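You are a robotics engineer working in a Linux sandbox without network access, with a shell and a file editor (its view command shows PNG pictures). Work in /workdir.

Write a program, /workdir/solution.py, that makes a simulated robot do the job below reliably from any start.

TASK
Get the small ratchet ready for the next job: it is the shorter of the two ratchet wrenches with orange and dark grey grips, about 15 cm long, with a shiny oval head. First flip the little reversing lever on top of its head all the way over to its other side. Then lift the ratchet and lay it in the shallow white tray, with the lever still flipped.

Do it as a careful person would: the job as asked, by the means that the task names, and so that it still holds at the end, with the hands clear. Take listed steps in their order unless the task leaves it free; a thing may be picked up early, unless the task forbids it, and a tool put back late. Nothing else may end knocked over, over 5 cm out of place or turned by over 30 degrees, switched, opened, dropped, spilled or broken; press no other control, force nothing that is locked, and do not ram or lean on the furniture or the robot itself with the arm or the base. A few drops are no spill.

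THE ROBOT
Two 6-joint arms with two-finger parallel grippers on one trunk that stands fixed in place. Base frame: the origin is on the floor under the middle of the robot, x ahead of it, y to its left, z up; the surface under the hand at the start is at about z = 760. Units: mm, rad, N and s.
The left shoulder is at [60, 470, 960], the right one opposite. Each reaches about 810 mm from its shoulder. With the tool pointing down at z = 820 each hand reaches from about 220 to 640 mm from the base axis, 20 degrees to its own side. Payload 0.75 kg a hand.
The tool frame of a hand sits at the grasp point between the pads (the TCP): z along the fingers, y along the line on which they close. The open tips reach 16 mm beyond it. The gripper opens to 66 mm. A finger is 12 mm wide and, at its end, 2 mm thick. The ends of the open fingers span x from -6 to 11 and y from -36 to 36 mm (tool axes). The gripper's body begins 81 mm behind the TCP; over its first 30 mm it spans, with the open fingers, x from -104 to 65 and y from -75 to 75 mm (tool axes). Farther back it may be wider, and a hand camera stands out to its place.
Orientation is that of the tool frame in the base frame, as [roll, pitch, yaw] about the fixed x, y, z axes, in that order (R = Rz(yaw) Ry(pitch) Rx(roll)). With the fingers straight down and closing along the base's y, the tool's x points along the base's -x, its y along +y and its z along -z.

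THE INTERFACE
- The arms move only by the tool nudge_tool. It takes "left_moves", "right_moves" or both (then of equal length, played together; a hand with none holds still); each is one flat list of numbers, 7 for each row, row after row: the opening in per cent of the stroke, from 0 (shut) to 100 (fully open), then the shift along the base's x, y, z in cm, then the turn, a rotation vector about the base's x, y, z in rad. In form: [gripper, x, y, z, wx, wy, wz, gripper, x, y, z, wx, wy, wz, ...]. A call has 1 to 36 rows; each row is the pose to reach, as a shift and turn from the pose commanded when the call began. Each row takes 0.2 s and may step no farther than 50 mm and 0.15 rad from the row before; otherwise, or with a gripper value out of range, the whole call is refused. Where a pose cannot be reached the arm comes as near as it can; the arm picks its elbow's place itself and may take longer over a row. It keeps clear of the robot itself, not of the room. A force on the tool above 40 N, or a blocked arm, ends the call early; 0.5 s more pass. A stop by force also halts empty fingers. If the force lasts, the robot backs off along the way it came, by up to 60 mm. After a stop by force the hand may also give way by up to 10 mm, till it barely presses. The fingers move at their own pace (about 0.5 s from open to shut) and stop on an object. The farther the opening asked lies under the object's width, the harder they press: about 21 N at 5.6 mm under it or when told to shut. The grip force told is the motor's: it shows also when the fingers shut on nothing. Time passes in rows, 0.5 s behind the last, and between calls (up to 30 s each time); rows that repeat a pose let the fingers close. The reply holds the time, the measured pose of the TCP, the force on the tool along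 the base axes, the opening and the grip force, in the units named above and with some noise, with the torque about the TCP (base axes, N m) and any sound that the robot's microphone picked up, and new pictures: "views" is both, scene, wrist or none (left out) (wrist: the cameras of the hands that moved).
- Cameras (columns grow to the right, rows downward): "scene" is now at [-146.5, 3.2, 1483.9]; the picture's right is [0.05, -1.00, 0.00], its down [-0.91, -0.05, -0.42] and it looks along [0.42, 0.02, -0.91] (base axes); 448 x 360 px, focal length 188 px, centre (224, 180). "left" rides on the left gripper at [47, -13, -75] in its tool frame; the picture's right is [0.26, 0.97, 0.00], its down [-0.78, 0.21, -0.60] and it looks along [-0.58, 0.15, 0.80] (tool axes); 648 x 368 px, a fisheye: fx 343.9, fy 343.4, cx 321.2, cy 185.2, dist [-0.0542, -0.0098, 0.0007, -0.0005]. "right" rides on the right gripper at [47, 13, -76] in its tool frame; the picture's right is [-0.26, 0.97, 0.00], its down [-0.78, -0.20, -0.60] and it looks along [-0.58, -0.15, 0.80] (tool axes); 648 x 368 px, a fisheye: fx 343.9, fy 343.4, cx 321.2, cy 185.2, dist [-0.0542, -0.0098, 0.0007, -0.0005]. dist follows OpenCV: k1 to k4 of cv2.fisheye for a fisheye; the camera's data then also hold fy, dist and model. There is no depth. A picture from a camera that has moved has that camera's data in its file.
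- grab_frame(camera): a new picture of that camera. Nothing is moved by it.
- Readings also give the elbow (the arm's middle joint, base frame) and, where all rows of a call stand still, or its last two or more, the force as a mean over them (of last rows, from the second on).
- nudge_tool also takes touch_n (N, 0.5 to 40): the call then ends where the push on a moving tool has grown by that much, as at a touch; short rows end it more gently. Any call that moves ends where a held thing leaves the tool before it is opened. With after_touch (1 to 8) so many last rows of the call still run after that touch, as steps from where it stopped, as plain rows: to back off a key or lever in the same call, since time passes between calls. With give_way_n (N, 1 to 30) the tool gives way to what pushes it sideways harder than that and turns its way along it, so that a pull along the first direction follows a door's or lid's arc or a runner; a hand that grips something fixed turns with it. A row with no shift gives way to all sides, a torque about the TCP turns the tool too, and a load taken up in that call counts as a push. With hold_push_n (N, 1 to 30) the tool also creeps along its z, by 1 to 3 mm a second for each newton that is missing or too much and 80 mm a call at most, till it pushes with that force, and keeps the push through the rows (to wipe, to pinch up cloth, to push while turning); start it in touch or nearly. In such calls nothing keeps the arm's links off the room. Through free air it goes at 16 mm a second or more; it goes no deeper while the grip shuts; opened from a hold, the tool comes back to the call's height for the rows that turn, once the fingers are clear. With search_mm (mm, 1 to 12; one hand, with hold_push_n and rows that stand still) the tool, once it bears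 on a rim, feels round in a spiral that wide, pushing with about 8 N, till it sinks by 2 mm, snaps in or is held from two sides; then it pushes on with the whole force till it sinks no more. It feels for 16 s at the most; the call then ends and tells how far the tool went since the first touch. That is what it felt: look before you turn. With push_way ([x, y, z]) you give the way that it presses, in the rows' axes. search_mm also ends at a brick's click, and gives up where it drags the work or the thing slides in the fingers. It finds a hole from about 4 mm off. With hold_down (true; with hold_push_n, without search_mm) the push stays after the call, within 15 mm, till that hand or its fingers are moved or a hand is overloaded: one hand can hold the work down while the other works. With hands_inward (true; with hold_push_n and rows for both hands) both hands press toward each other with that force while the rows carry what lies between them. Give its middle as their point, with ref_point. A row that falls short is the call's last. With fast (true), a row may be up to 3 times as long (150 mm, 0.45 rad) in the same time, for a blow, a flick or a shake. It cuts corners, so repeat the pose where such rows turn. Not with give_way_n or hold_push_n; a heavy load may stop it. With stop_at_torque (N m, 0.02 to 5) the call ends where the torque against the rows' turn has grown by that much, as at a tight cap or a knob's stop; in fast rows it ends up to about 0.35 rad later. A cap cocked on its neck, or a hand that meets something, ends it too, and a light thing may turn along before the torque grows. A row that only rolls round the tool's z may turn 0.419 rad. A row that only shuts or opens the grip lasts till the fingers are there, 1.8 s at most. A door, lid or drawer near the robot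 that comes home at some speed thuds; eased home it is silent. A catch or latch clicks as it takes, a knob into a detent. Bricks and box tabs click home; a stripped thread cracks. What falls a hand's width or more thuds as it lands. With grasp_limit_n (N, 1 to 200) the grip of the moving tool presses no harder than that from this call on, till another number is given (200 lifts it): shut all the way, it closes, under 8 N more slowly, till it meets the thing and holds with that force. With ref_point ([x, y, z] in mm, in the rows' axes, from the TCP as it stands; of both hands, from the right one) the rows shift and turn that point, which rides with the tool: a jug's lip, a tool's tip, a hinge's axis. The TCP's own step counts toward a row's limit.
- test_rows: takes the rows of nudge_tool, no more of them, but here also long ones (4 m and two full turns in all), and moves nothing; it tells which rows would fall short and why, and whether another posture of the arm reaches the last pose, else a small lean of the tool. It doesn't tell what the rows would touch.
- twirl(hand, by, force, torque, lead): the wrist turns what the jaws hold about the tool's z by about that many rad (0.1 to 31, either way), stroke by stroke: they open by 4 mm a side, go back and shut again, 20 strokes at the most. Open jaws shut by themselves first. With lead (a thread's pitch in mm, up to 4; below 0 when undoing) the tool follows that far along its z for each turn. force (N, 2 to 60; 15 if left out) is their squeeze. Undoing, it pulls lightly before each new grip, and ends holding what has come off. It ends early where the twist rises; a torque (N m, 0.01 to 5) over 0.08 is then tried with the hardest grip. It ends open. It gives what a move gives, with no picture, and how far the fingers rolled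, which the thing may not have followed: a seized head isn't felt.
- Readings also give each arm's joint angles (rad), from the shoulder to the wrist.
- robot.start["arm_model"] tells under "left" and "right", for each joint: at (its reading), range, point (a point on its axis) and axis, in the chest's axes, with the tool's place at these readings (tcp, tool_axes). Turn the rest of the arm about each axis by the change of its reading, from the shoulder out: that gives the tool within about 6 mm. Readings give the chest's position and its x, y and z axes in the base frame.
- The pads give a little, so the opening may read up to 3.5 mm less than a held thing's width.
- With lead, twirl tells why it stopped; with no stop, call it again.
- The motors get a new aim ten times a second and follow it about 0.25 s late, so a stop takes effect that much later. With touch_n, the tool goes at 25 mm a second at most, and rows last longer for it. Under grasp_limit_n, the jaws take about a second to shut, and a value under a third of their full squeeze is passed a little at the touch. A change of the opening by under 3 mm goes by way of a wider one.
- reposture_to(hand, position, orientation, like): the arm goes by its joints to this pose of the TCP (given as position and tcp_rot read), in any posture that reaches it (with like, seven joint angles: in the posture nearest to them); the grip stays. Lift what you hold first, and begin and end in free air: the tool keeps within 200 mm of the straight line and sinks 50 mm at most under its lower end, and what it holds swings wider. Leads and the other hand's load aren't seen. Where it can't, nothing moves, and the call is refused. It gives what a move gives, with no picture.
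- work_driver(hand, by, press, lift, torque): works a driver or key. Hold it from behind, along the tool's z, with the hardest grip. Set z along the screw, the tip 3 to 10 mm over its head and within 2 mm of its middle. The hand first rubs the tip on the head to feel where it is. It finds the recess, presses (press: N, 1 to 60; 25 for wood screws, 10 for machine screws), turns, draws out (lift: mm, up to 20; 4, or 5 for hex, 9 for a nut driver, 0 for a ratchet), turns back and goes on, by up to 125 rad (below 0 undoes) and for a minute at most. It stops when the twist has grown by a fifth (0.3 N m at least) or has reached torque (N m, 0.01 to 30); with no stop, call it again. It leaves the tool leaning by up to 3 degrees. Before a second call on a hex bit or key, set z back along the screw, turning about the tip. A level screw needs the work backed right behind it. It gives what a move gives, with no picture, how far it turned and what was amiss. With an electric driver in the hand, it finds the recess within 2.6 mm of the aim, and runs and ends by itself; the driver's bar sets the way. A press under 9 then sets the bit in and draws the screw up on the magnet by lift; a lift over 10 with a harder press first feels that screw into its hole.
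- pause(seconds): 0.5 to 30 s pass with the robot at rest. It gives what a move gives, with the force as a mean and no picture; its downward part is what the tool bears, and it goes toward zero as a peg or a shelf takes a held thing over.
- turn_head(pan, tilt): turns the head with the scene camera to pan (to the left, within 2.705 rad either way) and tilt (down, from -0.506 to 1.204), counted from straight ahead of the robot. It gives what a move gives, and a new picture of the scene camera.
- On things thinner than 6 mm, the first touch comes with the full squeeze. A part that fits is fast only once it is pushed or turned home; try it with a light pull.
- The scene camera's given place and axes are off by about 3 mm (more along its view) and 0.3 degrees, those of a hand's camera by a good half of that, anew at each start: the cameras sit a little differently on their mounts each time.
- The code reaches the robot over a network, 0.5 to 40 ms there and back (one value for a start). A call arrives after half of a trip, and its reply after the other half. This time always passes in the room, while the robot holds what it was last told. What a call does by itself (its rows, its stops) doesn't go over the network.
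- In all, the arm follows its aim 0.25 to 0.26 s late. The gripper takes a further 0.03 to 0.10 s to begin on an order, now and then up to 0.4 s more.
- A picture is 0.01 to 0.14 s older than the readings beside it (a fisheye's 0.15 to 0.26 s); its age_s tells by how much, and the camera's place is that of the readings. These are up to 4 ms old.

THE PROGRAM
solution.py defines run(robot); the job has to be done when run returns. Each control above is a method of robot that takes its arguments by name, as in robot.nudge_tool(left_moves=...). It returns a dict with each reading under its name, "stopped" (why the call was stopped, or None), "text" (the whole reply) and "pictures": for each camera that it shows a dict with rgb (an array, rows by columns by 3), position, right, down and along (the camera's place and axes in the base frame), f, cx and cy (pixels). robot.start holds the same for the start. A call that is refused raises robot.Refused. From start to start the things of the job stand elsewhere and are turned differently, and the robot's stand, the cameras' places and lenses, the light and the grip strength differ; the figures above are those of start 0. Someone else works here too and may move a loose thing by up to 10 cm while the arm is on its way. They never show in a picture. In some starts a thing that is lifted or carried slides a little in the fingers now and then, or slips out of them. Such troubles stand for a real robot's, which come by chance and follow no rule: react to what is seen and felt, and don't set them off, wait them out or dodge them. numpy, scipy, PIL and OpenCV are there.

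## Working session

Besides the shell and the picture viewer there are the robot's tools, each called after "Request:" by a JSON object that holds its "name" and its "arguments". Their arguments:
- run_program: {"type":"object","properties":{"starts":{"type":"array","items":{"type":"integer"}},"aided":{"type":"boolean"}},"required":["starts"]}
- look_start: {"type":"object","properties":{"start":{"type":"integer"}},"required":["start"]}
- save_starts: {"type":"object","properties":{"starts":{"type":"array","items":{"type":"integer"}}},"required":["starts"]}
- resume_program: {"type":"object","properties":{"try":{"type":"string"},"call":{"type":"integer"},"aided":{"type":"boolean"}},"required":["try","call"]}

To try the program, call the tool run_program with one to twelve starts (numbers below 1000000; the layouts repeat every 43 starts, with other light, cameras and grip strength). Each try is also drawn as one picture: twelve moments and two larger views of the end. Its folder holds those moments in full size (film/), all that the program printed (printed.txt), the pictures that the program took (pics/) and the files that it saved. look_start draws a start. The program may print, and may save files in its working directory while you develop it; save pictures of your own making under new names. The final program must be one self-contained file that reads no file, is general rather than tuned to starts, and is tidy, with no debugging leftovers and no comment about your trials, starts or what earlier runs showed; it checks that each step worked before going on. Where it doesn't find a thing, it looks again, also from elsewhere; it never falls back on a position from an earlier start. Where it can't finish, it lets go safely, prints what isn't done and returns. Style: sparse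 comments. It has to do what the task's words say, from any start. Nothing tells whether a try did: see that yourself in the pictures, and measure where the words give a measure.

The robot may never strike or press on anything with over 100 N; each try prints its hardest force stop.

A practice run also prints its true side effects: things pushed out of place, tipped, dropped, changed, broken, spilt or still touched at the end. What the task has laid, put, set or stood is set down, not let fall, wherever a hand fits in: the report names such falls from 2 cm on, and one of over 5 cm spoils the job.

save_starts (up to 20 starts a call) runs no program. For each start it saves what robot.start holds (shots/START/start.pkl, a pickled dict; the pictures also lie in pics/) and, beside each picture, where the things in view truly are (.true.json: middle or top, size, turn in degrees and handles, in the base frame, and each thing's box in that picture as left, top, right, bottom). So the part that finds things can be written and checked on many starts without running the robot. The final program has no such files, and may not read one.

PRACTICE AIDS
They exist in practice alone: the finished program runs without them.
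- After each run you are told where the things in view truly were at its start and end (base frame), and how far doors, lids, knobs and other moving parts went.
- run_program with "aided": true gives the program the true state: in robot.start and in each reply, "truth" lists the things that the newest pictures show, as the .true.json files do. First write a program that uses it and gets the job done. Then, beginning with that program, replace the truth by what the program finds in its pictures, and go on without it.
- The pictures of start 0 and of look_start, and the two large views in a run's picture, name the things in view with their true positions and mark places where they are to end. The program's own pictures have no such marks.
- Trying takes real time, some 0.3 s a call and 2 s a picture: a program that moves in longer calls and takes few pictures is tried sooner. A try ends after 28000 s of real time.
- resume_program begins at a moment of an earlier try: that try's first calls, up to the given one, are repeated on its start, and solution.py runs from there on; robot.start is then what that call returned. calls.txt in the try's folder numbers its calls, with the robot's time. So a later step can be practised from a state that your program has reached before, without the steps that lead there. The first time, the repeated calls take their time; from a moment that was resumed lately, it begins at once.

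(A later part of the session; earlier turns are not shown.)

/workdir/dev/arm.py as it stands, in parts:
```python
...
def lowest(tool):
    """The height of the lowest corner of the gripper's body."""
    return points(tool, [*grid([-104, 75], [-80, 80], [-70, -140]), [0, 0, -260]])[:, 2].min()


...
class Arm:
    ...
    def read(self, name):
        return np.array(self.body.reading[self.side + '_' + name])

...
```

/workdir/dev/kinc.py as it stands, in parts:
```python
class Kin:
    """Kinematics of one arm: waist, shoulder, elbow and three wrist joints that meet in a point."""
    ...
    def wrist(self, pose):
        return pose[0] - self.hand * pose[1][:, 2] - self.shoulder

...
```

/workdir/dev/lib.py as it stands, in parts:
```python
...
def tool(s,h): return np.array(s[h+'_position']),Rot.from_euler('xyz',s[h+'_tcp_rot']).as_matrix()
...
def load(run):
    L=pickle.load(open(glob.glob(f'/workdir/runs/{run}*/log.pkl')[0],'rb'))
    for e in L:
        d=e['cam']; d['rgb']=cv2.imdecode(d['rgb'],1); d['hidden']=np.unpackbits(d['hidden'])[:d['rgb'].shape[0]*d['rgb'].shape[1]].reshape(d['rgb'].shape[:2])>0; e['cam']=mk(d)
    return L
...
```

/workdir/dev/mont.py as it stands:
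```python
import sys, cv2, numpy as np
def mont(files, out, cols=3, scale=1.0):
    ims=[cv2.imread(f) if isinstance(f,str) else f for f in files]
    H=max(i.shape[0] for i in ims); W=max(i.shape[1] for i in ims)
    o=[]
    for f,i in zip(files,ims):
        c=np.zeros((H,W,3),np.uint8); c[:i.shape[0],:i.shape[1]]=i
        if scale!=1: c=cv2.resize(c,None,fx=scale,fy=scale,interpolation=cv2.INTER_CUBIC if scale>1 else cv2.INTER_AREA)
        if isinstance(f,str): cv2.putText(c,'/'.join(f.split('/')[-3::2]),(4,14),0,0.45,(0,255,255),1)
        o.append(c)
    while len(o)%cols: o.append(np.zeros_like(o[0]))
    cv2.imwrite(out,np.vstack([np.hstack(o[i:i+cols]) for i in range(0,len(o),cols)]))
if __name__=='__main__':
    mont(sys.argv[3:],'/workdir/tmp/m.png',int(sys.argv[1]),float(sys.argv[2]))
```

```bash
cd /workdir/runs; ls; cat 021_start35/printed.txt | cut -c1-220
```

```text
002_start1
005_start1
006_start1
007_start1
008_start1
009_start1
010_start8
011_start8
012_start3
012_start8
013_start8
014_start8
015_start1
016_start1
017_start1
018_start1
019_start0
019_start11
019_start2
020_start12
020_start35
021_start22
021_start3
021_start35
021_start4
[6] calibrate left [-0.  -0.4 -1.5] [0. 0. 0.] [ 0.1 -0.1  0.4] [0. 0. 0.]
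[10] calibrate right [ 1.2  0.5 -4.9] [ 0.  -0.1  0.2] [-0.1 -0.1  0.4] [0. 0. 0.]
[11] tray match 1.76
[11] survey [353.2 -14.6 782. ] 211.0 [309.2 109.7 777. ] [517.8 298.6 777. ] [646.4 213.5 777. ] [266.1 115.1 777. ] [308.5 110.5 777. ] [520.4 300.5 777. ] [588.6 311.2 777. ] [646.3 212.9 777. ] [ 764.  -334.3  777. ]
[13]   spot [306.1  96.9 777. ] overlap 0.90 height 4 pitch -0.01
[13]   spot [306.1  96.9 777. ] overlap 0.67 height -17 pitch 0.01
[15]   spot [305.5 101.3 777. ] overlap 0.93 height 0 pitch -0.01
[15]   spot [305.5 101.3 777. ] overlap 0.78 height -15 pitch 0.00
[15] mid left shank in tool [-67.4   3.5  70.5] X [57.3 -0.  -0.3] roll -23 at [343.7  96.5 771.3] true [333.0, 104.0, 771.0] lever None
[17] near 0.96 left shank in tool [-23.    1.5  35.4] X [57.3  0.6  0.5] roll -24 at [344.8  98.5 770.6] true [333.0, 104.0, 771.0] lever None
[19] touch True left 2.1 [-4.   6.7 -1.1]
[19] miss [0.3 1.3 0. ]
[20] width 10.5
[23] held 0.95 left shank in tool [0.2 0.2 6.4] X [57.3  0.2  1.2] roll -33 at [345.1  97.8 828.6] true [333.0, 102.0, 828.0] lever None
[23] stage ease 0.52
[28] held 0.96 left shank in tool [1.6 0.2 5.7] X [57.2  0.4  3.6] roll 145 at [340.6  -0.  905.1] true [336.0, 1.0, 891.0] lever None
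[31] plate 0.94 angle -20 corner [-47.3 -22.7  72.5] tilt [17.6  3.6] w 35.7 lever -25.0 at [338.3  -2.8 938.7]
[33] plate 0.97 angle -20 corner [-26.7 -21.5  42.7] tilt [18.4  0.3] w 35.7 lever -25.0 at [337.7  -1.9 939.3]
[36] plate 0.98 angle -22 corner [ -5.2 -18.5  23.8] tilt [18.5 -0.4] w 35.7 lever -25.0 at [337.   -0.9 939. ]
[38] plate 0.97 angle -20 corner [ 5.  -8.7 13.4] tilt [18.  -0.6] w 35.7 lever -25.0 at [336.1  -0.4 938.9]
[43] plate 0.98 angle -22 corner [ 6.  -7.7  5.7] tilt [17.5 -0.4] w 35.7 lever -25.0 at [336.   -0.3 940.2]
[48] plate 0.98 angle -20 corner [ 6.3 -9.6 -0.8] tilt [17.2 -1.3] w 35.7 lever -25.0 at [336.   -0.2 940.6]
[51] plate 0.94 angle 5 corner [ 7.  -0.3 -0.9] tilt [17.9  1.5] w 8.1 lever 8.7 at [332.9  -2.  940.7]
[54]    > heard: click
[56] plate 0.95 angle 20 corner [ 6.2  0.7 -0.2] tilt [17.7  2.5] w 8.3 lever 25.0 at [331.1  -2.6 941.2]
[61] plate 0.93 angle 22 corner [ 6.1  1.3 -0.2] tilt [17.5  4.5] w 8.8 lever 25.0 at [329.1  -3.8 942.1]
[64] plate 0.97 angle 20 corner [ 5.5 -2.  15.3] tilt [19.4  3.6] w 36.6 lever 25.0 at [332.2  -2.6 943.2]
[64] pushed ['click'] False out -1.2 over -0.3 angle 20
[67]    STOP stopped in row 17 (left hand): the force on the tool passed its limit at 40 N (the readings are from after the stop); the commanded pose is now the measured one
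Trouble: the left hand met something
[71] tray match 1.77
[71] survey [351.3 -14.2 782. ] 208.0 [514.1 302.1 777. ] [485.9 410.3 777. ] [642.7 213.3 777. ] [735.7 345.8 777. ] [430.8 407.5 777. ] [517.4 300.8 777. ] [484.6 410.9 777. ] [586.3 311.5 777. ] [642.9 214.4 777. ] [ 
[74] held 0.96 left shank in tool [ 0.9 -0.3  3.6] X [56.9  1.5  6.8] roll -32 at [425.    7.1 893.1] true [439.0, 13.0, 892.0] lever 25.0
[74] tray match 1.50
[74] tray [453.   23.2 780.8] yaw 164.4 tilt [0. 0.] true None
[76] held 0.96 left shank in tool [ 0.8 -0.2  3. ] X [56.7  1.3  8.2] roll -35 at [502.9  11.6 848.5] true [517.0, 11.0, 850.0] lever 25.0
[76] tray match 0.82
Trouble: the tray is not where it was seen
[82] tray match 1.76
[82] survey [355.1 -15.8 782. ] 214.0 [518.9 298.2 777. ] [592.7 310.7 777. ] [515.2 429.5 777. ] [647.9 212.8 777. ] [737.4 342.  777. ] [521.9 299.4 777. ] [460.6 426.8 777. ] [591.6 310.5 777. ] [515.7 429.4 777. ] [6
[85] held 0.98 left shank in tool [-1.6  0.1 -0.9] X [56.4  1.3  9.9] roll -20 at [424.3   8.  892.8] true [439.0, 14.0, 892.0] lever 25.0
[85] tray match 1.50
[85] tray [456.5  27.4 780.7] yaw 167.4 tilt [0. 0.] true None
[87] held 0.98 left shank in tool [-1.5 -0.2 -2.6] X [56.   1.3 12.2] roll -24 at [506.1  19.5 847.4] true [521.0, 19.0, 847.0] lever 25.0
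[87] tray match 0.84
Trouble: the tray is not where it was seen
[93] tray match 1.77
[93] survey [353.3 -14.5 782. ] 211.0 [515.5 300.5 777. ] [592.3 312.5 777. ] [521.6 427.9 777. ] [644.8 213.  777. ] [735.1 342.6 777. ] [519.9 300.3 777. ] [466.5 425.4 777. ] [590.  312.1 777. ] [520.9 428.1 777. ] [6
[96] held 0.98 left shank in tool [-1.8 -0.2 -2.7] X [55.9  1.4 12.3] roll -18 at [423.8  12.1 889.2] true [439.0, 19.0, 887.0] lever 25.0
[96] tray match 1.47
[96] tray [459.1  32.2 780. ] yaw 170.3 tilt [0. 0.] true None
[98] held 0.97 left shank in tool [-1.6 -0.5 -4. ] X [55.6  1.6 13.7] roll -23 at [513.6  28.9 846.4] true [529.0, 29.0, 844.0] lever 25.0
[98] tray match 0.85
Trouble: the tray is not where it was seen
[104] tray match 1.77
[104] survey [351.2 -14.6 782. ] 208.0 [514.7 300.7 777. ] [513.7 421.  777. ] [643.2 213.1 777. ] [732.2 344.6 777. ] [516.7 300.8 777. ] [456.8 418.9 777. ] [586.9 311.7 777. ] [514.1 421.8 777. ] [641.9 214.1 777. ] [
[107] held 0.98 left shank in tool [-1.9 -0.4 -3.4] X [55.7  1.7 13.3] roll -17 at [425.   11.6 890. ] true [440.0, 18.0, 887.0] lever 25.0
[107] tray match 1.47
[107] tray [460.2  34.1 780.2] yaw 172.1 tilt [0.  0.1] true None
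[109] held 0.97 left shank in tool [-1.9 -0.5 -4.3] X [55.4  1.8 14.5] roll -24 at [514.4  32.1 849.1] true [529.0, 33.0, 846.0] lever 25.0
[109] tray match 0.84
Trouble: the tray is not where it was seen
[115] tray match 1.75
[115] survey [355.1 -16.  782. ] 214.0 [518.8 298.9 777. ] [593.6 310.3 777. ] [648.1 211.2 777. ] [531.9 433.7 777. ] [737.  343.5 777. ] [520.9 298.8 777. ] [474.1 431.9 777. ] [592.2 309.9 777. ] [647.3 211.3 777. ] [
[118] held 0.98 left shank in tool [-1.8 -0.5 -3.9] X [55.5  1.8 14.1] roll -18 at [427.6  11.3 889.4] true [442.0, 18.0, 886.0] lever 25.0
[118] tray match 1.48
[118] tray [460.6  32.9 780.1] yaw 170.8 tilt [0. 0.] true None
[120] held 0.97 left shank in tool [-1.8 -0.6 -4.9] X [55.2  1.9 15.2] roll -25 at [514.9  30.6 849.3] true [530.0, 31.0, 847.0] lever 25.0
[120] tray match 0.84
Trouble: the tray is not where it was seen
[126] tray match 1.77
[126] survey [353.2 -14.8 782. ] 211.0 [516.1 299.  777. ] [518.2 423.6 777. ] [646.6 214.2 777. ] [733.  343.1 777. ] [519.1 300.8 777. ] [462.3 421.  777. ] [589.7 311.2 777. ] [517.3 423.6 777. ] [645.3 214.  777. ] [
[129] held 0.98 left shank in tool [-1.8 -0.5 -4. ] X [55.5  1.9 14.2] roll -16 at [426.   11.4 889.8] true [441.0, 18.0, 886.0] lever 25.0
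[129] tray match 1.47
[129] tray [461.   35.  780.3] yaw 172.7 tilt [0.  0.1] true None
[131] held 0.97 left shank in tool [-1.8 -0.5 -4.7] X [55.3  1.8 14.8] roll -24 at [515.2  34.8 842.3] true [531.0, 35.0, 840.0] lever 25.0
[131] tray match 0.84
Trouble: the tray is not where it was seen
[137] tray match 1.76
[137] survey [351.3 -14.5 782. ] 208.0 [515.2 299.7 777. ] [643.8 212.8 777. ] [539.2 430.3 777. ] [732.4 344.4 777. ] [517.2 299.8 777. ] [480.4 428.7 777. ] [585.1 312.1 777. ] [643.7 213.7 777. ] [539.1 431.4 777. ] [
[140] held 0.98 left shank in tool [-2.5 -0.5 -3.9] X [55.6  1.8 13.7] roll -17 at [422.4  12.5 890.5] true [437.0, 19.0, 887.0] lever 25.0
[140] tray match 1.46
[140] tray [458.8  35.6 780.2] yaw 172.2 tilt [0.  0.1] true None
[142] held 0.98 left shank in tool [-5.8 -0.7 -4.6] X [56.   2.  12.1] roll -24 at [511.7  34.  848.1] true [527.0, 34.0, 846.0] lever 25.0
[142] tray match 0.85
Trouble: the tray is not where it was seen
[148] tray match 1.76
[148] survey [355.2 -15.8 782. ] 214.0 [519.8 298.2 777. ] [592.8 309.5 777. ] [647.7 211.7 777. ] [530.7 435.3 777. ] [735.4 340.1 777. ] [521.4 299.6 777. ] [475.6 432.9 777. ] [591.3 310.7 777. ] [647.4 211.6 777. ] [
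[151] held 0.98 left shank in tool [-1.7 -0.3 -3. ] X [55.8  1.5 12.8] roll -18 at [432.   10.5 890. ] true [447.0, 17.0, 887.0] lever 25.0
[151] tray match 1.44
[151] tray [462.5  32.  780.3] yaw 171.2 tilt [ 0. -0.] true None
[153] held 0.97 left shank in tool [-1.4 -0.6 -5.2] X [55.2  2.  15.3] roll -26 at [516.7  30.4 850.4] true [532.0, 30.0, 848.0] lever 25.0
[153] tray match 0.85
Trouble: the tray is not where it was seen
[153] relay cost 3 room 65
[157] touch True left 9.7 [ 1.7 -4.6  3. ]
[158] touch True left 9.7 [ 0.5 -1.5  2. ]
[158] down left shank in tool [-1.4 -0.6 -5.2] X [55.2  2.  15.3] roll -14 at [309.5 122.1 780.8] true [532.0, 30.0, 848.0] lever 25.0
Not done: laying the ratchet in the tray
end t 257.0 calls 165 pictures 44
```

```bash
cd /workdir/runs; cat 021_start22/printed.txt | cut -c1-220; cat /workdir/dev/lib.py /workdir/dev/v1.py
```

```text
[6] calibrate left [ 0.8  0.6 -0. ] [ 2.1 -0.9  7.1] [-0.1  0.1 -0.6] [-0.1  0.  -0. ]
[10] calibrate right [-0.   1.2  1.3] [0. 0. 0.] [-0.3 -0.2  0.9] [-0.  0.  0.]
[11] tray match 1.61
[11] survey [ 307.5 -111.1  782. ] 241.0 [576.6 345.8 777. ] [483.2  26.5 777. ] [579.4 348.6 777. ] [647.  358.4 777. ] [700.8 260.6 777. ]
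[13]   spot [568.5 350.5 777. ] overlap 0.50 height -13 pitch 0.02
[13]   spot [568.5 350.5 777. ] overlap 0.47 height -11 pitch -0.22
[13]   spot [645.5 366.2 777. ] overlap 0.63 height -7 pitch -0.13
[13]   spot [645.5 366.2 777. ] overlap 0.67 height -8 pitch 0.19
[13]   spot [679.1 273.5 777. ] overlap 0.60 height 4 pitch -0.15
[13]   spot [679.1 273.5 777. ] overlap 0.54 height -1 pitch -0.02
[16]   spot [481.   18.9 777. ] overlap 0.88 height 3 pitch -0.01
[16]   spot [481.   18.9 777. ] overlap 0.62 height -7 pitch 0.03
[18]   spot [473.1  16.2 777. ] overlap 0.91 height -0 pitch -0.04
[18]   spot [473.1  16.2 777. ] overlap 0.77 height -17 pitch 0.06
[18] mid left shank in tool [-56.5  -2.8  68.2] X [57.3  0.1 -0.1] roll -29 at [503.6  42.1 772.5] true [491.0, 37.0, 771.0] lever None
[21] near 0.95 left shank in tool [-18.3  -1.9  32.4] X [57.3  0.7  0.6] roll -30 at [502.1  41.  770.8] true [491.0, 37.0, 771.0] lever None
[23] touch True left 5.1 [-6.2  5.9  0.1]
[24] touch True left 4.5 [ 13.8 -13.1   0.4]
[24] miss [ 0.9  2.7 -0.5]
[25] width 10.7
[28] held 0.95 left shank in tool [ 2.1  0.  10.2] X [57.3  1.3 -0.4] roll -35 at [505.5  36.2 826.5] true [495.0, 33.0, 827.0] lever None
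[28] relay cost 39 room 61
[32] touch True left -0.6 [-10.1  12.8  -0.6]
[32] down left shank in tool [ 2.1  0.  10.2] X [57.3  1.3 -0.4] roll -44 at [408.4  32.9 770.3] true [495.0, 33.0, 827.0] lever None
[39]   spot [390.2  58.  777. ] overlap 0.92 height 2 pitch 0.00
[39]   spot [390.2  58.  777. ] overlap 0.75 height -8 pitch 0.02
[41]   spot [378.1  62.3 777. ] overlap 0.94 height -1 pitch -0.07
[41]   spot [378.1  62.3 777. ] overlap 0.76 height -17 pitch 0.07
[41] mid right shank in tool [-53.    3.   61.3] X [57.3  0.6  1.5] roll -32 at [414.5  47.1 772.5] true [399.0, 46.0, 771.0] lever None
[44] near 0.96 right shank in tool [-19.8  -4.   37.1] X [57.3 -0.4  2.3] roll -33 at [412.1  45.8 769. ] true [399.0, 46.0, 771.0] lever None
[47] touch True left 3.7 [-13.  -18.6  -0.4]
[47] miss [ 0.7 -1.1 -0.3]
[48] width 10.8
[51] held 0.94 right shank in tool [ 3.9 -1.  12.5] X [57.2  2.5  2.4] roll -35 at [411.8  51.3 826.1] true [402.0, 52.0, 829.0] lever None
[51] stage ease 0.53
[56] held 0.94 right shank in tool [ 3.3 -2.7 16. ] X [57.1  3.9  3.3] roll -101 at [361.9   3.2 910.8] true [370.0, -7.0, 924.0] lever None
[60] plate 0.96 angle -25 corner [-29.2  -8.3  82. ] tilt [15.6 -0.3] w 35.8 lever -25.0 at [407.4  -6.8 926.3]
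[62] plate 0.98 angle -25 corner [-25.9 -15.1  42.5] tilt [17.9 -1.3] w 35.8 lever -25.0 at [407.4  -7.3 929.2]
[65] plate 0.96 angle -20 corner [ -3.5 -10.1  21.3] tilt [19.2  0.8] w 35.8 lever -25.0 at [406.9  -7.8 929.9]
[67] plate 0.95 angle -28 corner [ 5.9 -8.5 13.5] tilt [18.9  0.2] w 35.8 lever -25.0 at [406.3  -8.3 930.2]
[72] plate 0.93 angle -28 corner [ 5.3 -8.7  5.8] tilt [17.4  1. ] w 35.8 lever -25.0 at [405.7  -8.6 931.5]
[77] plate 0.90 angle -20 corner [ 5.6 -8.4 -1.3] tilt [16.   1.5] w 35.8 lever -25.0 at [405.8  -8.7 932.5]
[78]    > heard: click
[80] plate 0.89 angle 15 corner [ 6.7 -0.1 -1. ] tilt [16.5  2.8] w 9.8 lever 25.0 at [406.7  -8.9 931.8]
[83] plate 0.97 angle 22 corner [ -7.7 -22.1  24.6] tilt [18.4 -0.2] w 35.8 lever 25.0 at [407.2  -7.8 931.7]
[83] pushed ['click'] False out 0.2 over -1.0 angle 22
[88] held 0.96 right shank in tool [ 3.5 -1.6 14.2] X [57.1  2.9  3.6] roll -22 at [ 299.6 -190.1  892.1] true [295.0, -207.0, 896.0] lever 25.0
[88] tray match 1.42
[88] tray [ 289.5 -131.8  782.8] yaw 110.8 tilt [-0.  -0.1] true None
[90] held 0.96 right shank in tool [ 3.7 -1.5 13.9] X [57.1  2.8  3.7] roll -18 at [ 308.7 -196.   845.9] true [310.0, -213.0, 847.0] lever 25.0
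[90] tray match 1.32
[90] tray [ 304.3 -115.   780. ] yaw 91.2 tilt [-0.  -0.2] true None
[93] touch True left -5.9 [-1.  -1.5 -1.2]
[93] down right shank in tool [ 3.7 -1.5 13.9] X [57.1  2.8  3.7] roll -43 at [289.2 -98.4 766.1] true [310.0, -213.0, 847.0] lever 25.0
[98]   spot [ 301.9 -143.8  777. ] overlap 0.94 height -5 pitch -0.00
[98]   spot [ 301.9 -143.8  777. ] overlap 0.74 height -22 pitch -0.03
[98] tray match 0.73
Trouble: the ratchet is not seen in the tray
[103] tray match 1.50
[103] survey [ 304.3 -111.9  782. ] 238.0 [568.8 346.5 777. ] [694.6 260.9 777. ] [ 289.6 -121.3  777. ] [331.6  60.9 777. ] [573.8 347.2 777. ] [696.8 260.2 777. ]
[105]   spot [569.1 350.7 777. ] overlap 0.51 height -11 pitch 0.00
[105]   spot [569.1 350.7 777. ] overlap 0.47 height -11 pitch -0.27
[105]   spot [646.4 365.8 777. ] overlap 0.64 height -10 pitch -0.12
[105]   spot [646.4 365.8 777. ] overlap 0.66 height -7 pitch 0.18
[108]   spot [681.5 266.6 777. ] overlap 0.58 height 2 pitch -0.20
[108]   spot [681.5 266.6 777. ] overlap 0.47 height -6 pitch 0.08
[108]   spot [642.2 358.8 777. ] overlap 0.66 height 3 pitch 0.20
[108]   spot [642.2 358.8 777. ] overlap 0.62 height -14 pitch -0.09
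[111]   spot [ 306.9 -132.   777. ] overlap 0.94 height 1 pitch -0.02
[111]   spot [ 306.9 -132.   777. ] overlap 0.57 height -18 pitch 0.02
[111] tray match 1.10
[113]   spot [ 295.2 -134.8  777. ] overlap 0.94 height -3 pitch -0.03
[113]   spot [ 295.2 -134.8  777. ] overlap 0.72 height -21 pitch -0.01
[113] mid right shank in tool [-65.2  10.1  71.8] X [57.3 -0.4  1.3] roll -36 at [287.9 -95.2 769.1] true [287.0, -113.0, 775.0] lever None
[116] near 0.96 right shank in tool [-21.7   0.4  29.8] X [57.3  0.1  1.9] roll -37 at [287.1 -93.2 771.9] true [287.0, -113.0, 775.0] lever None
[118] touch True left 1.8 [-3.1 -4.6 -0.6]
[118] miss [1.2 1.  0. ]
[119] width 10.8
[122] held 0.97 right shank in tool [ 0.1 -0.5  8. ] X [57.3  0.6 -0.4] roll -38 at [286.6 -92.2 827.8] true [286.0, -112.0, 833.0] lever None
[122] stage ease 0.47
[127] held 0.93 right shank in tool [ 0.1 -1.2  9.8] X [57.2  1.3 -2.4] roll -108 at [357.7   1.3 913.8] true [360.0, -7.0, 930.0] lever None
[131] plate 0.98 angle 25 corner [-35.8  -5.2  80.5] tilt [15.2 -1.6] w 35.8 lever 25.0 at [399.7  -2.7 917.6]
[133] plate 0.98 angle 22 corner [-27.4 -15.5  44.1] tilt [17.8 -0.7] w 35.8 lever 25.0 at [399.9  -4.3 919.2]
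[136] plate 0.96 angle 20 corner [ -6.  -10.1  19.1] tilt [19.5  0.7] w 35.8 lever 25.0 at [399.7  -4.4 919.5]
[138] plate 0.93 angle 20 corner [ 5.7 -7.5 13.1] tilt [18.5  0.4] w 35.8 lever 25.0 at [399.1  -4.5 919.3]
[143] plate 0.92 angle 12 corner [ 6.7 -9.2  6.1] tilt [18.4  1.4] w 35.8 lever 25.0 at [399.3  -4.8 919.2]
[146] plate 0.91 angle 20 corner [ 5.5 -7.9 -0.7] tilt [16.4  2.3] w 35.8 lever 25.0 at [399.3  -5.2 919.7]
[149] plate 0.88 angle 20 corner [ 6.5 -0.2 -0.9] tilt [16.4  2.9] w 10.9 lever 25.0 at [399.6  -4.7 917.6]
[152] plate 0.96 angle 22 corner [ -3.9 -22.1  23.6] tilt [18.2  5.1] w 35.8 lever 25.0 at [399.2  -4.5 915.9]
[152] pushed [] True out 0.3 over -0.9 angle 22
[157] held 0.95 right shank in tool [-0.5 -0.5  6.6] X [57.2 -0.4 -2.7] roll -43 at [ 286.5 -191.4  884.8] true [283.0, -210.0, 893.0] lever 25.0
[157] tray match 1.42
[157] tray [ 277.6 -141.   781.5] yaw 123.3 tilt [ 0.1 -0.1] true None
[159] held 0.95 right shank in tool [ 0.1 -0.1  5.3] X [57.2 -0.6 -3.7] roll -39 at [ 302.7 -206.5  846.7] true [308.0, -223.0, 851.0] lever 25.0
[159] tray match 1.17
[159] tray [ 303.1 -116.5  780.9] yaw 90.4 tilt [-0.1 -0.1] true None
[162] touch True left -2.0 [1.8 4.2 0.9]
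[162] down right shank in tool [ 0.1 -0.1  5.3] X [57.2 -0.6 -3.7] roll -55 at [288.8 -98.  770.9] true [308.0, -223.0, 851.0] lever 25.0
[167]   spot [ 301.  -146.7  777. ] overlap 0.94 height -5 pitch 0.01
[167]   spot [ 301.  -146.7  777. ] overlap 0.76 height -18 pitch -0.06
[167] tray match 0.73
Trouble: the ratchet is not seen in the tray
[172] tray match 1.49
[172] survey [ 315.5 -110.7  782. ] 244.0 [577.3 347.6 777. ] [705.1 260.8 777. ] [ 294.  -124.4  777. ] [582.  347.5 777. ] [651.4 359.2 777. ] [704.7 260.1 777. ]
[174]   spot [568.6 350.8 777. ] overlap 0.49 height -16 pitch -0.04
[174]   spot [568.6 350.8 777. ] overlap 0.47 height -14 pitch -0.23
[174]   spot [645.6 366.1 777. ] overlap 0.64 height -10 pitch -0.12
[174]   spot [645.6 366.1 777. ] overlap 0.66 height -12 pitch 0.18
[174]   spot [680.4 273.2 777. ] overlap 0.56 height -2 pitch -0.12
[174]   spot [680.4 273.2 777. ] overlap 0.56 height 3 pitch -0.07
[177]   spot [697.3 258.1 777. ] overlap 0.51 height -5 pitch -0.04
[177]   spot [697.3 258.1 777. ] overlap 0.56 height 2 pitch -0.21
[177]   spot [642.6 357.  777. ] overlap 0.77 height 1 pitch 0.31
[177]   spot [642.6 357.  777. ] overlap 0.64 height -11 pitch -0.13
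[177] tray match 1.13
[177] in tray [  22.    21.2  -37.2 -111.   -11.     7.5] roll -14
[179]   spot [640.1 357.3 777. ] overlap 0.64 height -6 pitch -0.08
[179]   spot [640.1 357.3 777. ] overlap 0.63 height -10 pitch 0.09
[179]   spot [642.2 273.2 777. ] overlap 0.85 height 6 pitch -0.02
[179]   spot [642.2 273.2 777. ] overlap 0.80 height 2 pitch -0.14
[179] mid left shank in tool [ -0.3 -58.2  47.5] X [-19.  -54.    0.9] roll -33 at [627.7 296.1 778. ] true [288.0, -113.0, 775.0] lever None
[181]   spot [685.9 253.1 777. ] overlap 0.56 height 8 pitch -0.26
[181]   spot [685.9 253.1 777. ] overlap 0.56 height -4 pitch -0.05
[181]   spot [634.8 349.7 777. ] overlap 0.83 height 15 pitch -0.05
[181]   spot [634.8 349.7 777. ] overlap 0.82 height 14 pitch 0.15
[181] mid left shank in tool [-102.6   -8.4   48.9] X [ 19.6 -51.7  15.2] roll 45 at [607.9 336.3 787.6] true [288.0, -113.0, 775.0] lever None
[184]   spot [639.5 354.3 777. ] overlap 0.72 height -13 pitch -0.06
[184]   spot [639.5 354.3 777. ] overlap 0.66 height -12 pitch 0.09
[184]   spot [683.  261.5 777. ] overlap 0.74 height -0 pitch 0.12
[184]   spot [683.  261.5 777. ] overlap 0.66 height 11 pitch -0.02
[184] mid left shank in tool [  3.2 130.2  81.5] X [-17.9 -53.1 -12.1] roll 34 at [699.7 224.4 766.4] true [288.0, -113.0, 775.0] lever None
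[186]   spot [694.3 246.6 777. ] overlap 0.61 height -1 pitch -0.05
[186]   spot [694.3 246.6 777. ] overlap 0.35 height -13 pitch -0.01
Trouble: the ratchet is not where it was seen
[191] tray match 1.51
[191] survey [ 313.  -110.8  782. ] 241.0 [ 287.4 -126.   777. ] [573.5 349.1 777. ] [ 292.3 -122.8  777. ] [578.3 347.7 777. ] [640.9 357.3 777. ] [703.4 262.2 777. ]
[193]   spot [ 306.  -132.6  777. ] overlap 0.93 height -0 pitch -0.06
[193]   spot [ 306.  -132.6  777. ] overlap 0.58 height -13 pitch 0.02
[193] tray match 1.16
[193] in tray [ 70.5  21.8  -2.4 -73.2  18.9 -10.7] roll -33
end t 296.1 calls 195 pictures 54
import pickle, json, glob, time, sys
sys.path.insert(0,'/workdir/dev')
from mont import mont
for f in ('head','kinc','cam','vis'): exec(open(f'/workdir/dev/{f}.py').read())
np.set_printoptions(precision=2, suppress=True, linewidth=170)
def tool(s,h): return np.array(s[h+'_position']),Rot.from_euler('xyz',s[h+'_tcp_rot']).as_matrix()
def start(i): return pickle.load(open(f'/workdir/shots/{i}/start.pkl','rb'))
def true(i):
    T=json.load(open(f'/workdir/shots/{i}/pics/000_scene.true.json'))['things']
    return [x for x in T if x['name']=='small ratchet'][0],[x for x in T if x['name']=='spares tray' and 'centre' in x][0]
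def mk(d):
    c=Cam.__new__(Cam); c.__dict__=d; return c
def wrap(a,m=360): return (a+m/2)%m-m/2
def dbg(*a,**k): pass
def load(run):
    L=pickle.load(open(glob.glob(f'/workdir/runs/{run}*/log.pkl')[0],'rb'))
    for e in L:
        d=e['cam']; d['rgb']=cv2.imdecode(d['rgb'],1); d['hidden']=np.unpackbits(d['hidden'])[:d['rgb'].shape[0]*d['rgb'].shape[1]].reshape(d['rgb'].shape[:2])>0; e['cam']=mk(d)
    return L
def bgr(e,txt=True):
    im=e['cam'].rgb[:,:,::-1].copy()
    if txt: cv2.putText(im,'%d %s'%(e['n'],e.get('tag','')),(4,360),0,.6,(0,255,255),2)
    return im
def rect(cam,pose,z=-5.65,mm=.1,marks=True,gain=True):
    x,y=np.meshgrid(np.arange(-14,28,mm),np.arange(-13,13,mm),indexing='ij')
    uv=cam.project(points(pose,np.stack([x,y,x*0+z],-1))).astype('f4')
    im=cv2.remap(cam.rgb[:,:,::-1],uv,None,cv2.INTER_CUBIC)
    if gain: im=np.clip((im/np.percentile(im,97))**.6*255,0,255).astype('u1')
    if marks:
        for (cx,cy,r) in ((0,0,6.4),(9.24,6.79,1.29),(9.24,-6.79,1.29),(14.2,0,2.98)):
            for a in np.arange(0,6.28,.4): im[int((cx+r*np.cos(a)+14)/mm):,int((cy+r*np.sin(a)+13)/mm):][:2,:2]=(0,0,255)
    return np.ascontiguousarray(im)
exec(open('lib.py').read())
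L=load(sys.argv[1]); ns=[int(a) for a in sys.argv[4:]]
print([e['n'] for e in L])
mont([cv2.resize(bgr(e),None,fx=float(sys.argv[3]),fy=float(sys.argv[3]),interpolation=cv2.INTER_AREA) for e in L if not ns or e['n'] in ns],'../tmp/m.png',int(sys.argv[2]))
```

```bash
cd /workdir/dev; python3 v1.py 021_start35 3 0.8 11 28 64 71 74 76; cp ../tmp/m.png ../tmp/m1.png; python3 v1.py 021_start22 3 0.8 11 88 90 98 103 111 177 179 193; cp ../tmp/m.png ../tmp/m2.png; sed -n 60,72p ../runs/021_start35/calls.txt | cut -c1-200
```

```text
[4, 6, 8, 10, 11, 13, 15, 17, 23, 28, 31, 33, 36, 38, 43, 48, 51, 56, 61, 64, 71, 74, 76, 82, 85, 87, 93, 96, 98, 104, 107, 109, 115, 118, 120, 126, 129, 131, 137, 140, 142, 148, 151, 153]
[4, 6, 8, 10, 11, 13, 16, 18, 21, 28, 39, 41, 44, 51, 56, 60, 62, 65, 67, 72, 77, 80, 83, 88, 90, 98, 103, 105, 108, 111, 113, 116, 122, 127, 131, 133, 136, 138, 143, 146, 149, 152, 157, 159, 167, 172, 174, 177, 179, 181, 184, 186, 191, 193]
60 65.4 s nudge_tool
61 65.4 s grab_frame
62 67.1 s nudge_tool
63 68.4 s nudge_tool
64 68.5 s grab_frame
65 70.5 s nudge_tool
66 74.5 s nudge_tool
67 78.8 s nudge_tool
68 79.7 s nudge_tool
69 84.9 s nudge_tool
70 86.0 s nudge_tool
71 87.3 s turn_head
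72 92.8 s nudge_tool
```

View /workdir/tmp/m1.png

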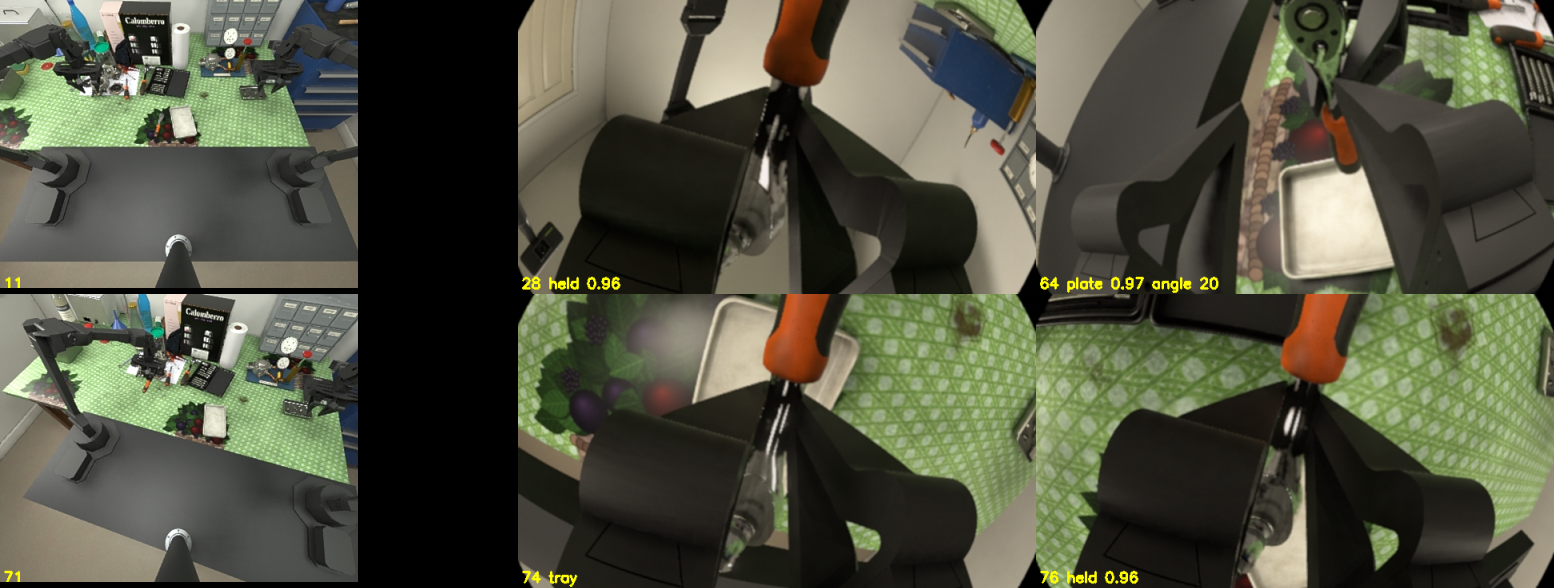

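View /workdir/tmp/m2.png

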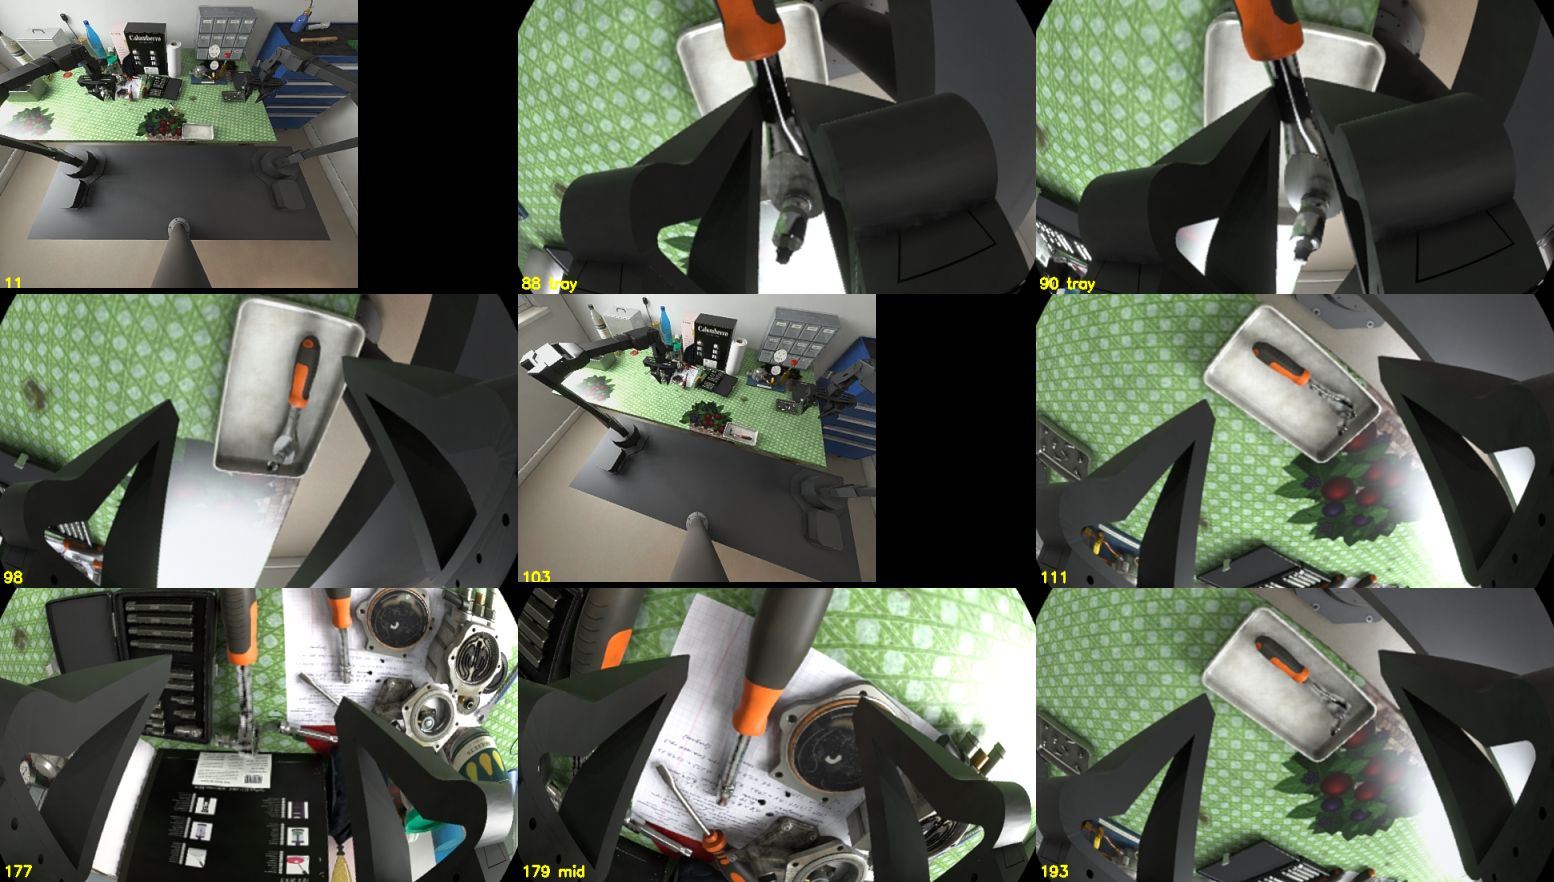

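```bash
cd /workdir/dev; cat > t12.py <<'E'
exec(open('lib.py').read()); exec(open('arm.py').read())
R=pickle.load(open(glob.glob('/workdir/runs/%s*/replies.pkl'%sys.argv[1])[0],'rb'))
side=sys.argv[2]
K=Kin(R[0],side)
for n in range(int(sys.argv[3]),int(sys.argv[4])+1):
    r=R[n]
    if side+'_position' not in r: continue
    p=tool(r,side); q=np.array(r[side+'_joint angles'])[Kin.USED]
    print(n,r['t'],p[0],'z',p[1][:,2],'x',p[1][:,0],'q',q,'F',r[side+'_ft_force'],r[side+'_torque'],'low %.0f'%lowest(p),'wrist',K.wrist(p)+K.shoulder,'elbow',r[side+'_elbow'],r['stopped'])
print(K.lo,K.hi,K.hand,K.upper,K.fore,K.shoulder)
E
python3 t12.py 021_start35 left 63 73; python3 t12.py 021_start35 right 63 69; ls ../runs/021_start35 ../runs/021_start35/film
```

```text
63 68.4 [338.9   4.8 912.3] z [-0.23 -0.97 -0.02] x [ 0.01  0.02 -1.  ] q [ 0.69  0.7   1.78  1.93  1.28 -2.53] F [3.0, -1.9, -7.2] [-0.11, -0.05, -0.23] low 838 wrist [385.42 198.99 915.8 ] elbow [242.7, 321.1, 1153.5] None
65 70.5 [339.1   4.9 912.6] z [-0.23 -0.97 -0.02] x [ 0.01  0.02 -1.  ] q [ 0.69  0.69  1.78  1.93  1.28 -2.53] F [2.5, -2.9, -7.5] [-0.07, -0.08, -0.23] low 838 wrist [385.62 199.09 916.26] elbow [242.7, 321.1, 1153.5] None
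66 74.5 [339.5   5.  913.1] z [-0.23 -0.97 -0.02] x [ 0.01  0.02 -1.  ] q [ 0.69  0.69  1.78  1.93  1.28 -2.53] F [2.7, -2.7, -6.2] [-0.07, -0.05, -0.18] low 839 wrist [385.83 199.24 916.69] elbow [242.7, 321.1, 1153.5] None
67 78.8 [426.7   6.  877.1] z [ 0.   -0.09 -1.  ] x [ 0.98  0.18 -0.01] q [ 0.88  0.94  0.67  0.05  1.46 -2.08] F [4.0, -4.7, 0.9] [0.22, 0.06, -0.04] low 939 wrist [ 426.35   23.69 1076.03] elbow [238.9, 256.2, 1087.6] stopped in row 17 (left hand): the force on the tool passed its limit at 40 N (the readings are from after the stop); the commanded pose is now the measured one
68 79.7 [426.7   6.  877. ] z [ 0.   -0.09 -1.  ] x [ 0.98  0.18 -0.01] q [ 0.88  0.94  0.67  0.05  1.46 -2.08] F [2.7, -4.6, 0.6] [0.24, 0.06, 0.0] low 939 wrist [ 426.42   23.3  1075.97] elbow [238.9, 256.2, 1087.6] None
69 84.9 [409.8 307.2 897.6] z [-0.04  0.04 -1.  ] x [-0.97  0.25  0.05] q [ 0.45  0.25  1.8  -0.02  1.15  0.2 ] F [16.4, -8.4, -3.3] [0.08, 0.38, 0.01] low 959 wrist [ 418.2   298.29 1096.94] elbow [177.1, 413.5, 1235.3] None
70 86.0 [409.5 335.5 900.3] z [-0.05  0.04 -1.  ] x [-1.    0.01  0.05] q [ 0.38  0.21  1.84 -0.02  1.15  0.38] F [16.8, -7.4, -4.7] [0.1, 0.01, -0.08] low 961 wrist [ 420.02  327.33 1099.57] elbow [172.4, 426.8, 1240.7] None
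71 87.3 [409.3 335.9 900.4] z [-0.05  0.04 -1.  ] x [-1.    0.01  0.05] q [ 0.38  0.21  1.84 -0.02  1.15  0.38] F [14.9, -6.2, -4.1] [0.14, 0.09, -0.09] low 962 wrist [ 419.83  328.14 1099.69] elbow [172.9, 422.8, 1238.8] None
72 92.8 [424.2  35.3 898.3] z [ 0.01 -0.09 -1.  ] x [ 0.89  0.45 -0.03] q [ 0.85  0.78  0.9   0.05  1.38 -1.82] F [-19.8, 22.4, -5.6] [-0.24, -0.32, 0.03] low 959 wrist [ 422.16   53.85 1097.14] elbow [225.0, 281.2, 1132.2] None
73 93.9 [424.2   6.9 896.7] z [ 0.01 -0.1  -0.99] x [ 0.97  0.23 -0.01] q [ 0.89  0.9   0.69  0.05  1.47 -2.03] F [-22.7, 27.6, -5.6] [-0.35, -0.18, 0.06] low 957 wrist [ 421.71   27.12 1095.37] elbow [233.4, 258.9, 1100.6] None
[-3.05 -1.82  0.03 -3.05 -1.83 -3.05] [3.05 1.22 3.11 3.05 2.2  3.05] 199.71564273379823 305.8195873386791 299.9565301888522 [ 60.1 469.9 960.1]
63 68.4 [324.1 -39.5 938.1] z [-0.26  0.89 -0.38] x [-0.03  0.39  0.92] q [0.68 0.42 1.86 1.5  1.02 1.04] F [12.3, 10.0, -6.4] [0.21, 0.21, 0.16] low 863 wrist [ 375.35 -216.71 1014.89] elbow [194.8, -357.4, 1210.1] None
65 70.5 [ 368.1 -154.4 1006. ] z [-0.19  0.91 -0.37] x [-0.04  0.37  0.93] q [0.37 0.2  1.94 1.33 1.24 1.1 ] F [10.5, 5.1, -4.3] [-0.02, -0.06, -0.37] low 933 wrist [ 406.36 -336.18 1079.61] elbow [172.4, -429.1, 1240.9] None
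66 74.5 [ 330.  -338.6 1026.3] z [-0.04  0.   -1.  ] x [-1.   -0.02  0.04] q [ 0.44 -0.16  1.87  0.02  1.47  0.41] F [13.5, 5.2, 5.2] [-0.03, 0.33, -0.05] low 1092 wrist [ 337.61 -339.13 1225.97] elbow [69.1, -463.4, 1265.0] None
67 78.8 [ 330.1 -338.5 1026.2] z [-0.04  0.   -1.  ] x [-1.   -0.03  0.03] q [ 0.44 -0.17  1.87  0.02  1.47  0.41] F [3.6, 3.6, 3.9] [-0.12, 0.35, -0.02] low 1092 wrist [ 337.11 -339.02 1225.9 ] elbow [67.8, -465.4, 1264.9] stopped in row 17 (left hand): the force on the tool passed its limit at 40 N (the readings are from after the stop); the commanded pose is now the measured one
68 79.7 [ 331.  -338.2 1017.7] z [-0.02 -0.01 -1.  ] x [-1.   -0.    0.02] q [ 0.45 -0.17  1.9   0.    1.43  0.45] F [12.9, 5.1, 4.7] [-0.07, 0.37, 0.02] low 1085 wrist [ 334.79 -336.88 1217.48] elbow [67.8, -465.4, 1264.9] None
69 84.9 [ 330.  -338.1 1017.2] z [-0.02 -0.01 -1.  ] x [-1.   -0.    0.02] q [ 0.45 -0.17  1.9   0.    1.43  0.45] F [10.0, 4.4, 2.2] [-0.05, 0.26, 0.01] low 1085 wrist [ 333.79 -336.37 1216.98] elbow [67.8, -465.4, 1264.9] None
[-3.05 -1.82  0.03 -3.05 -1.83 -3.05] [3.05 1.22 3.11 3.05 2.2  3.05] 199.81901095649118 305.84868807957963 300.0336981101106 [  60.1 -470.1  960.1]
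../runs/021_start35:
calls.txt
film
film.png
log.pkl
pics
printed.txt
replies.pkl
solution.py

../runs/021_start35/film:
00_0s.png
01_12s.png
02_39s.png
03_55s.png
04_79s.png
05_93s.png
06_115s.png
07_137s.png
08_165s.png
09_187s.png
10_228s.png
11_257s.png
```

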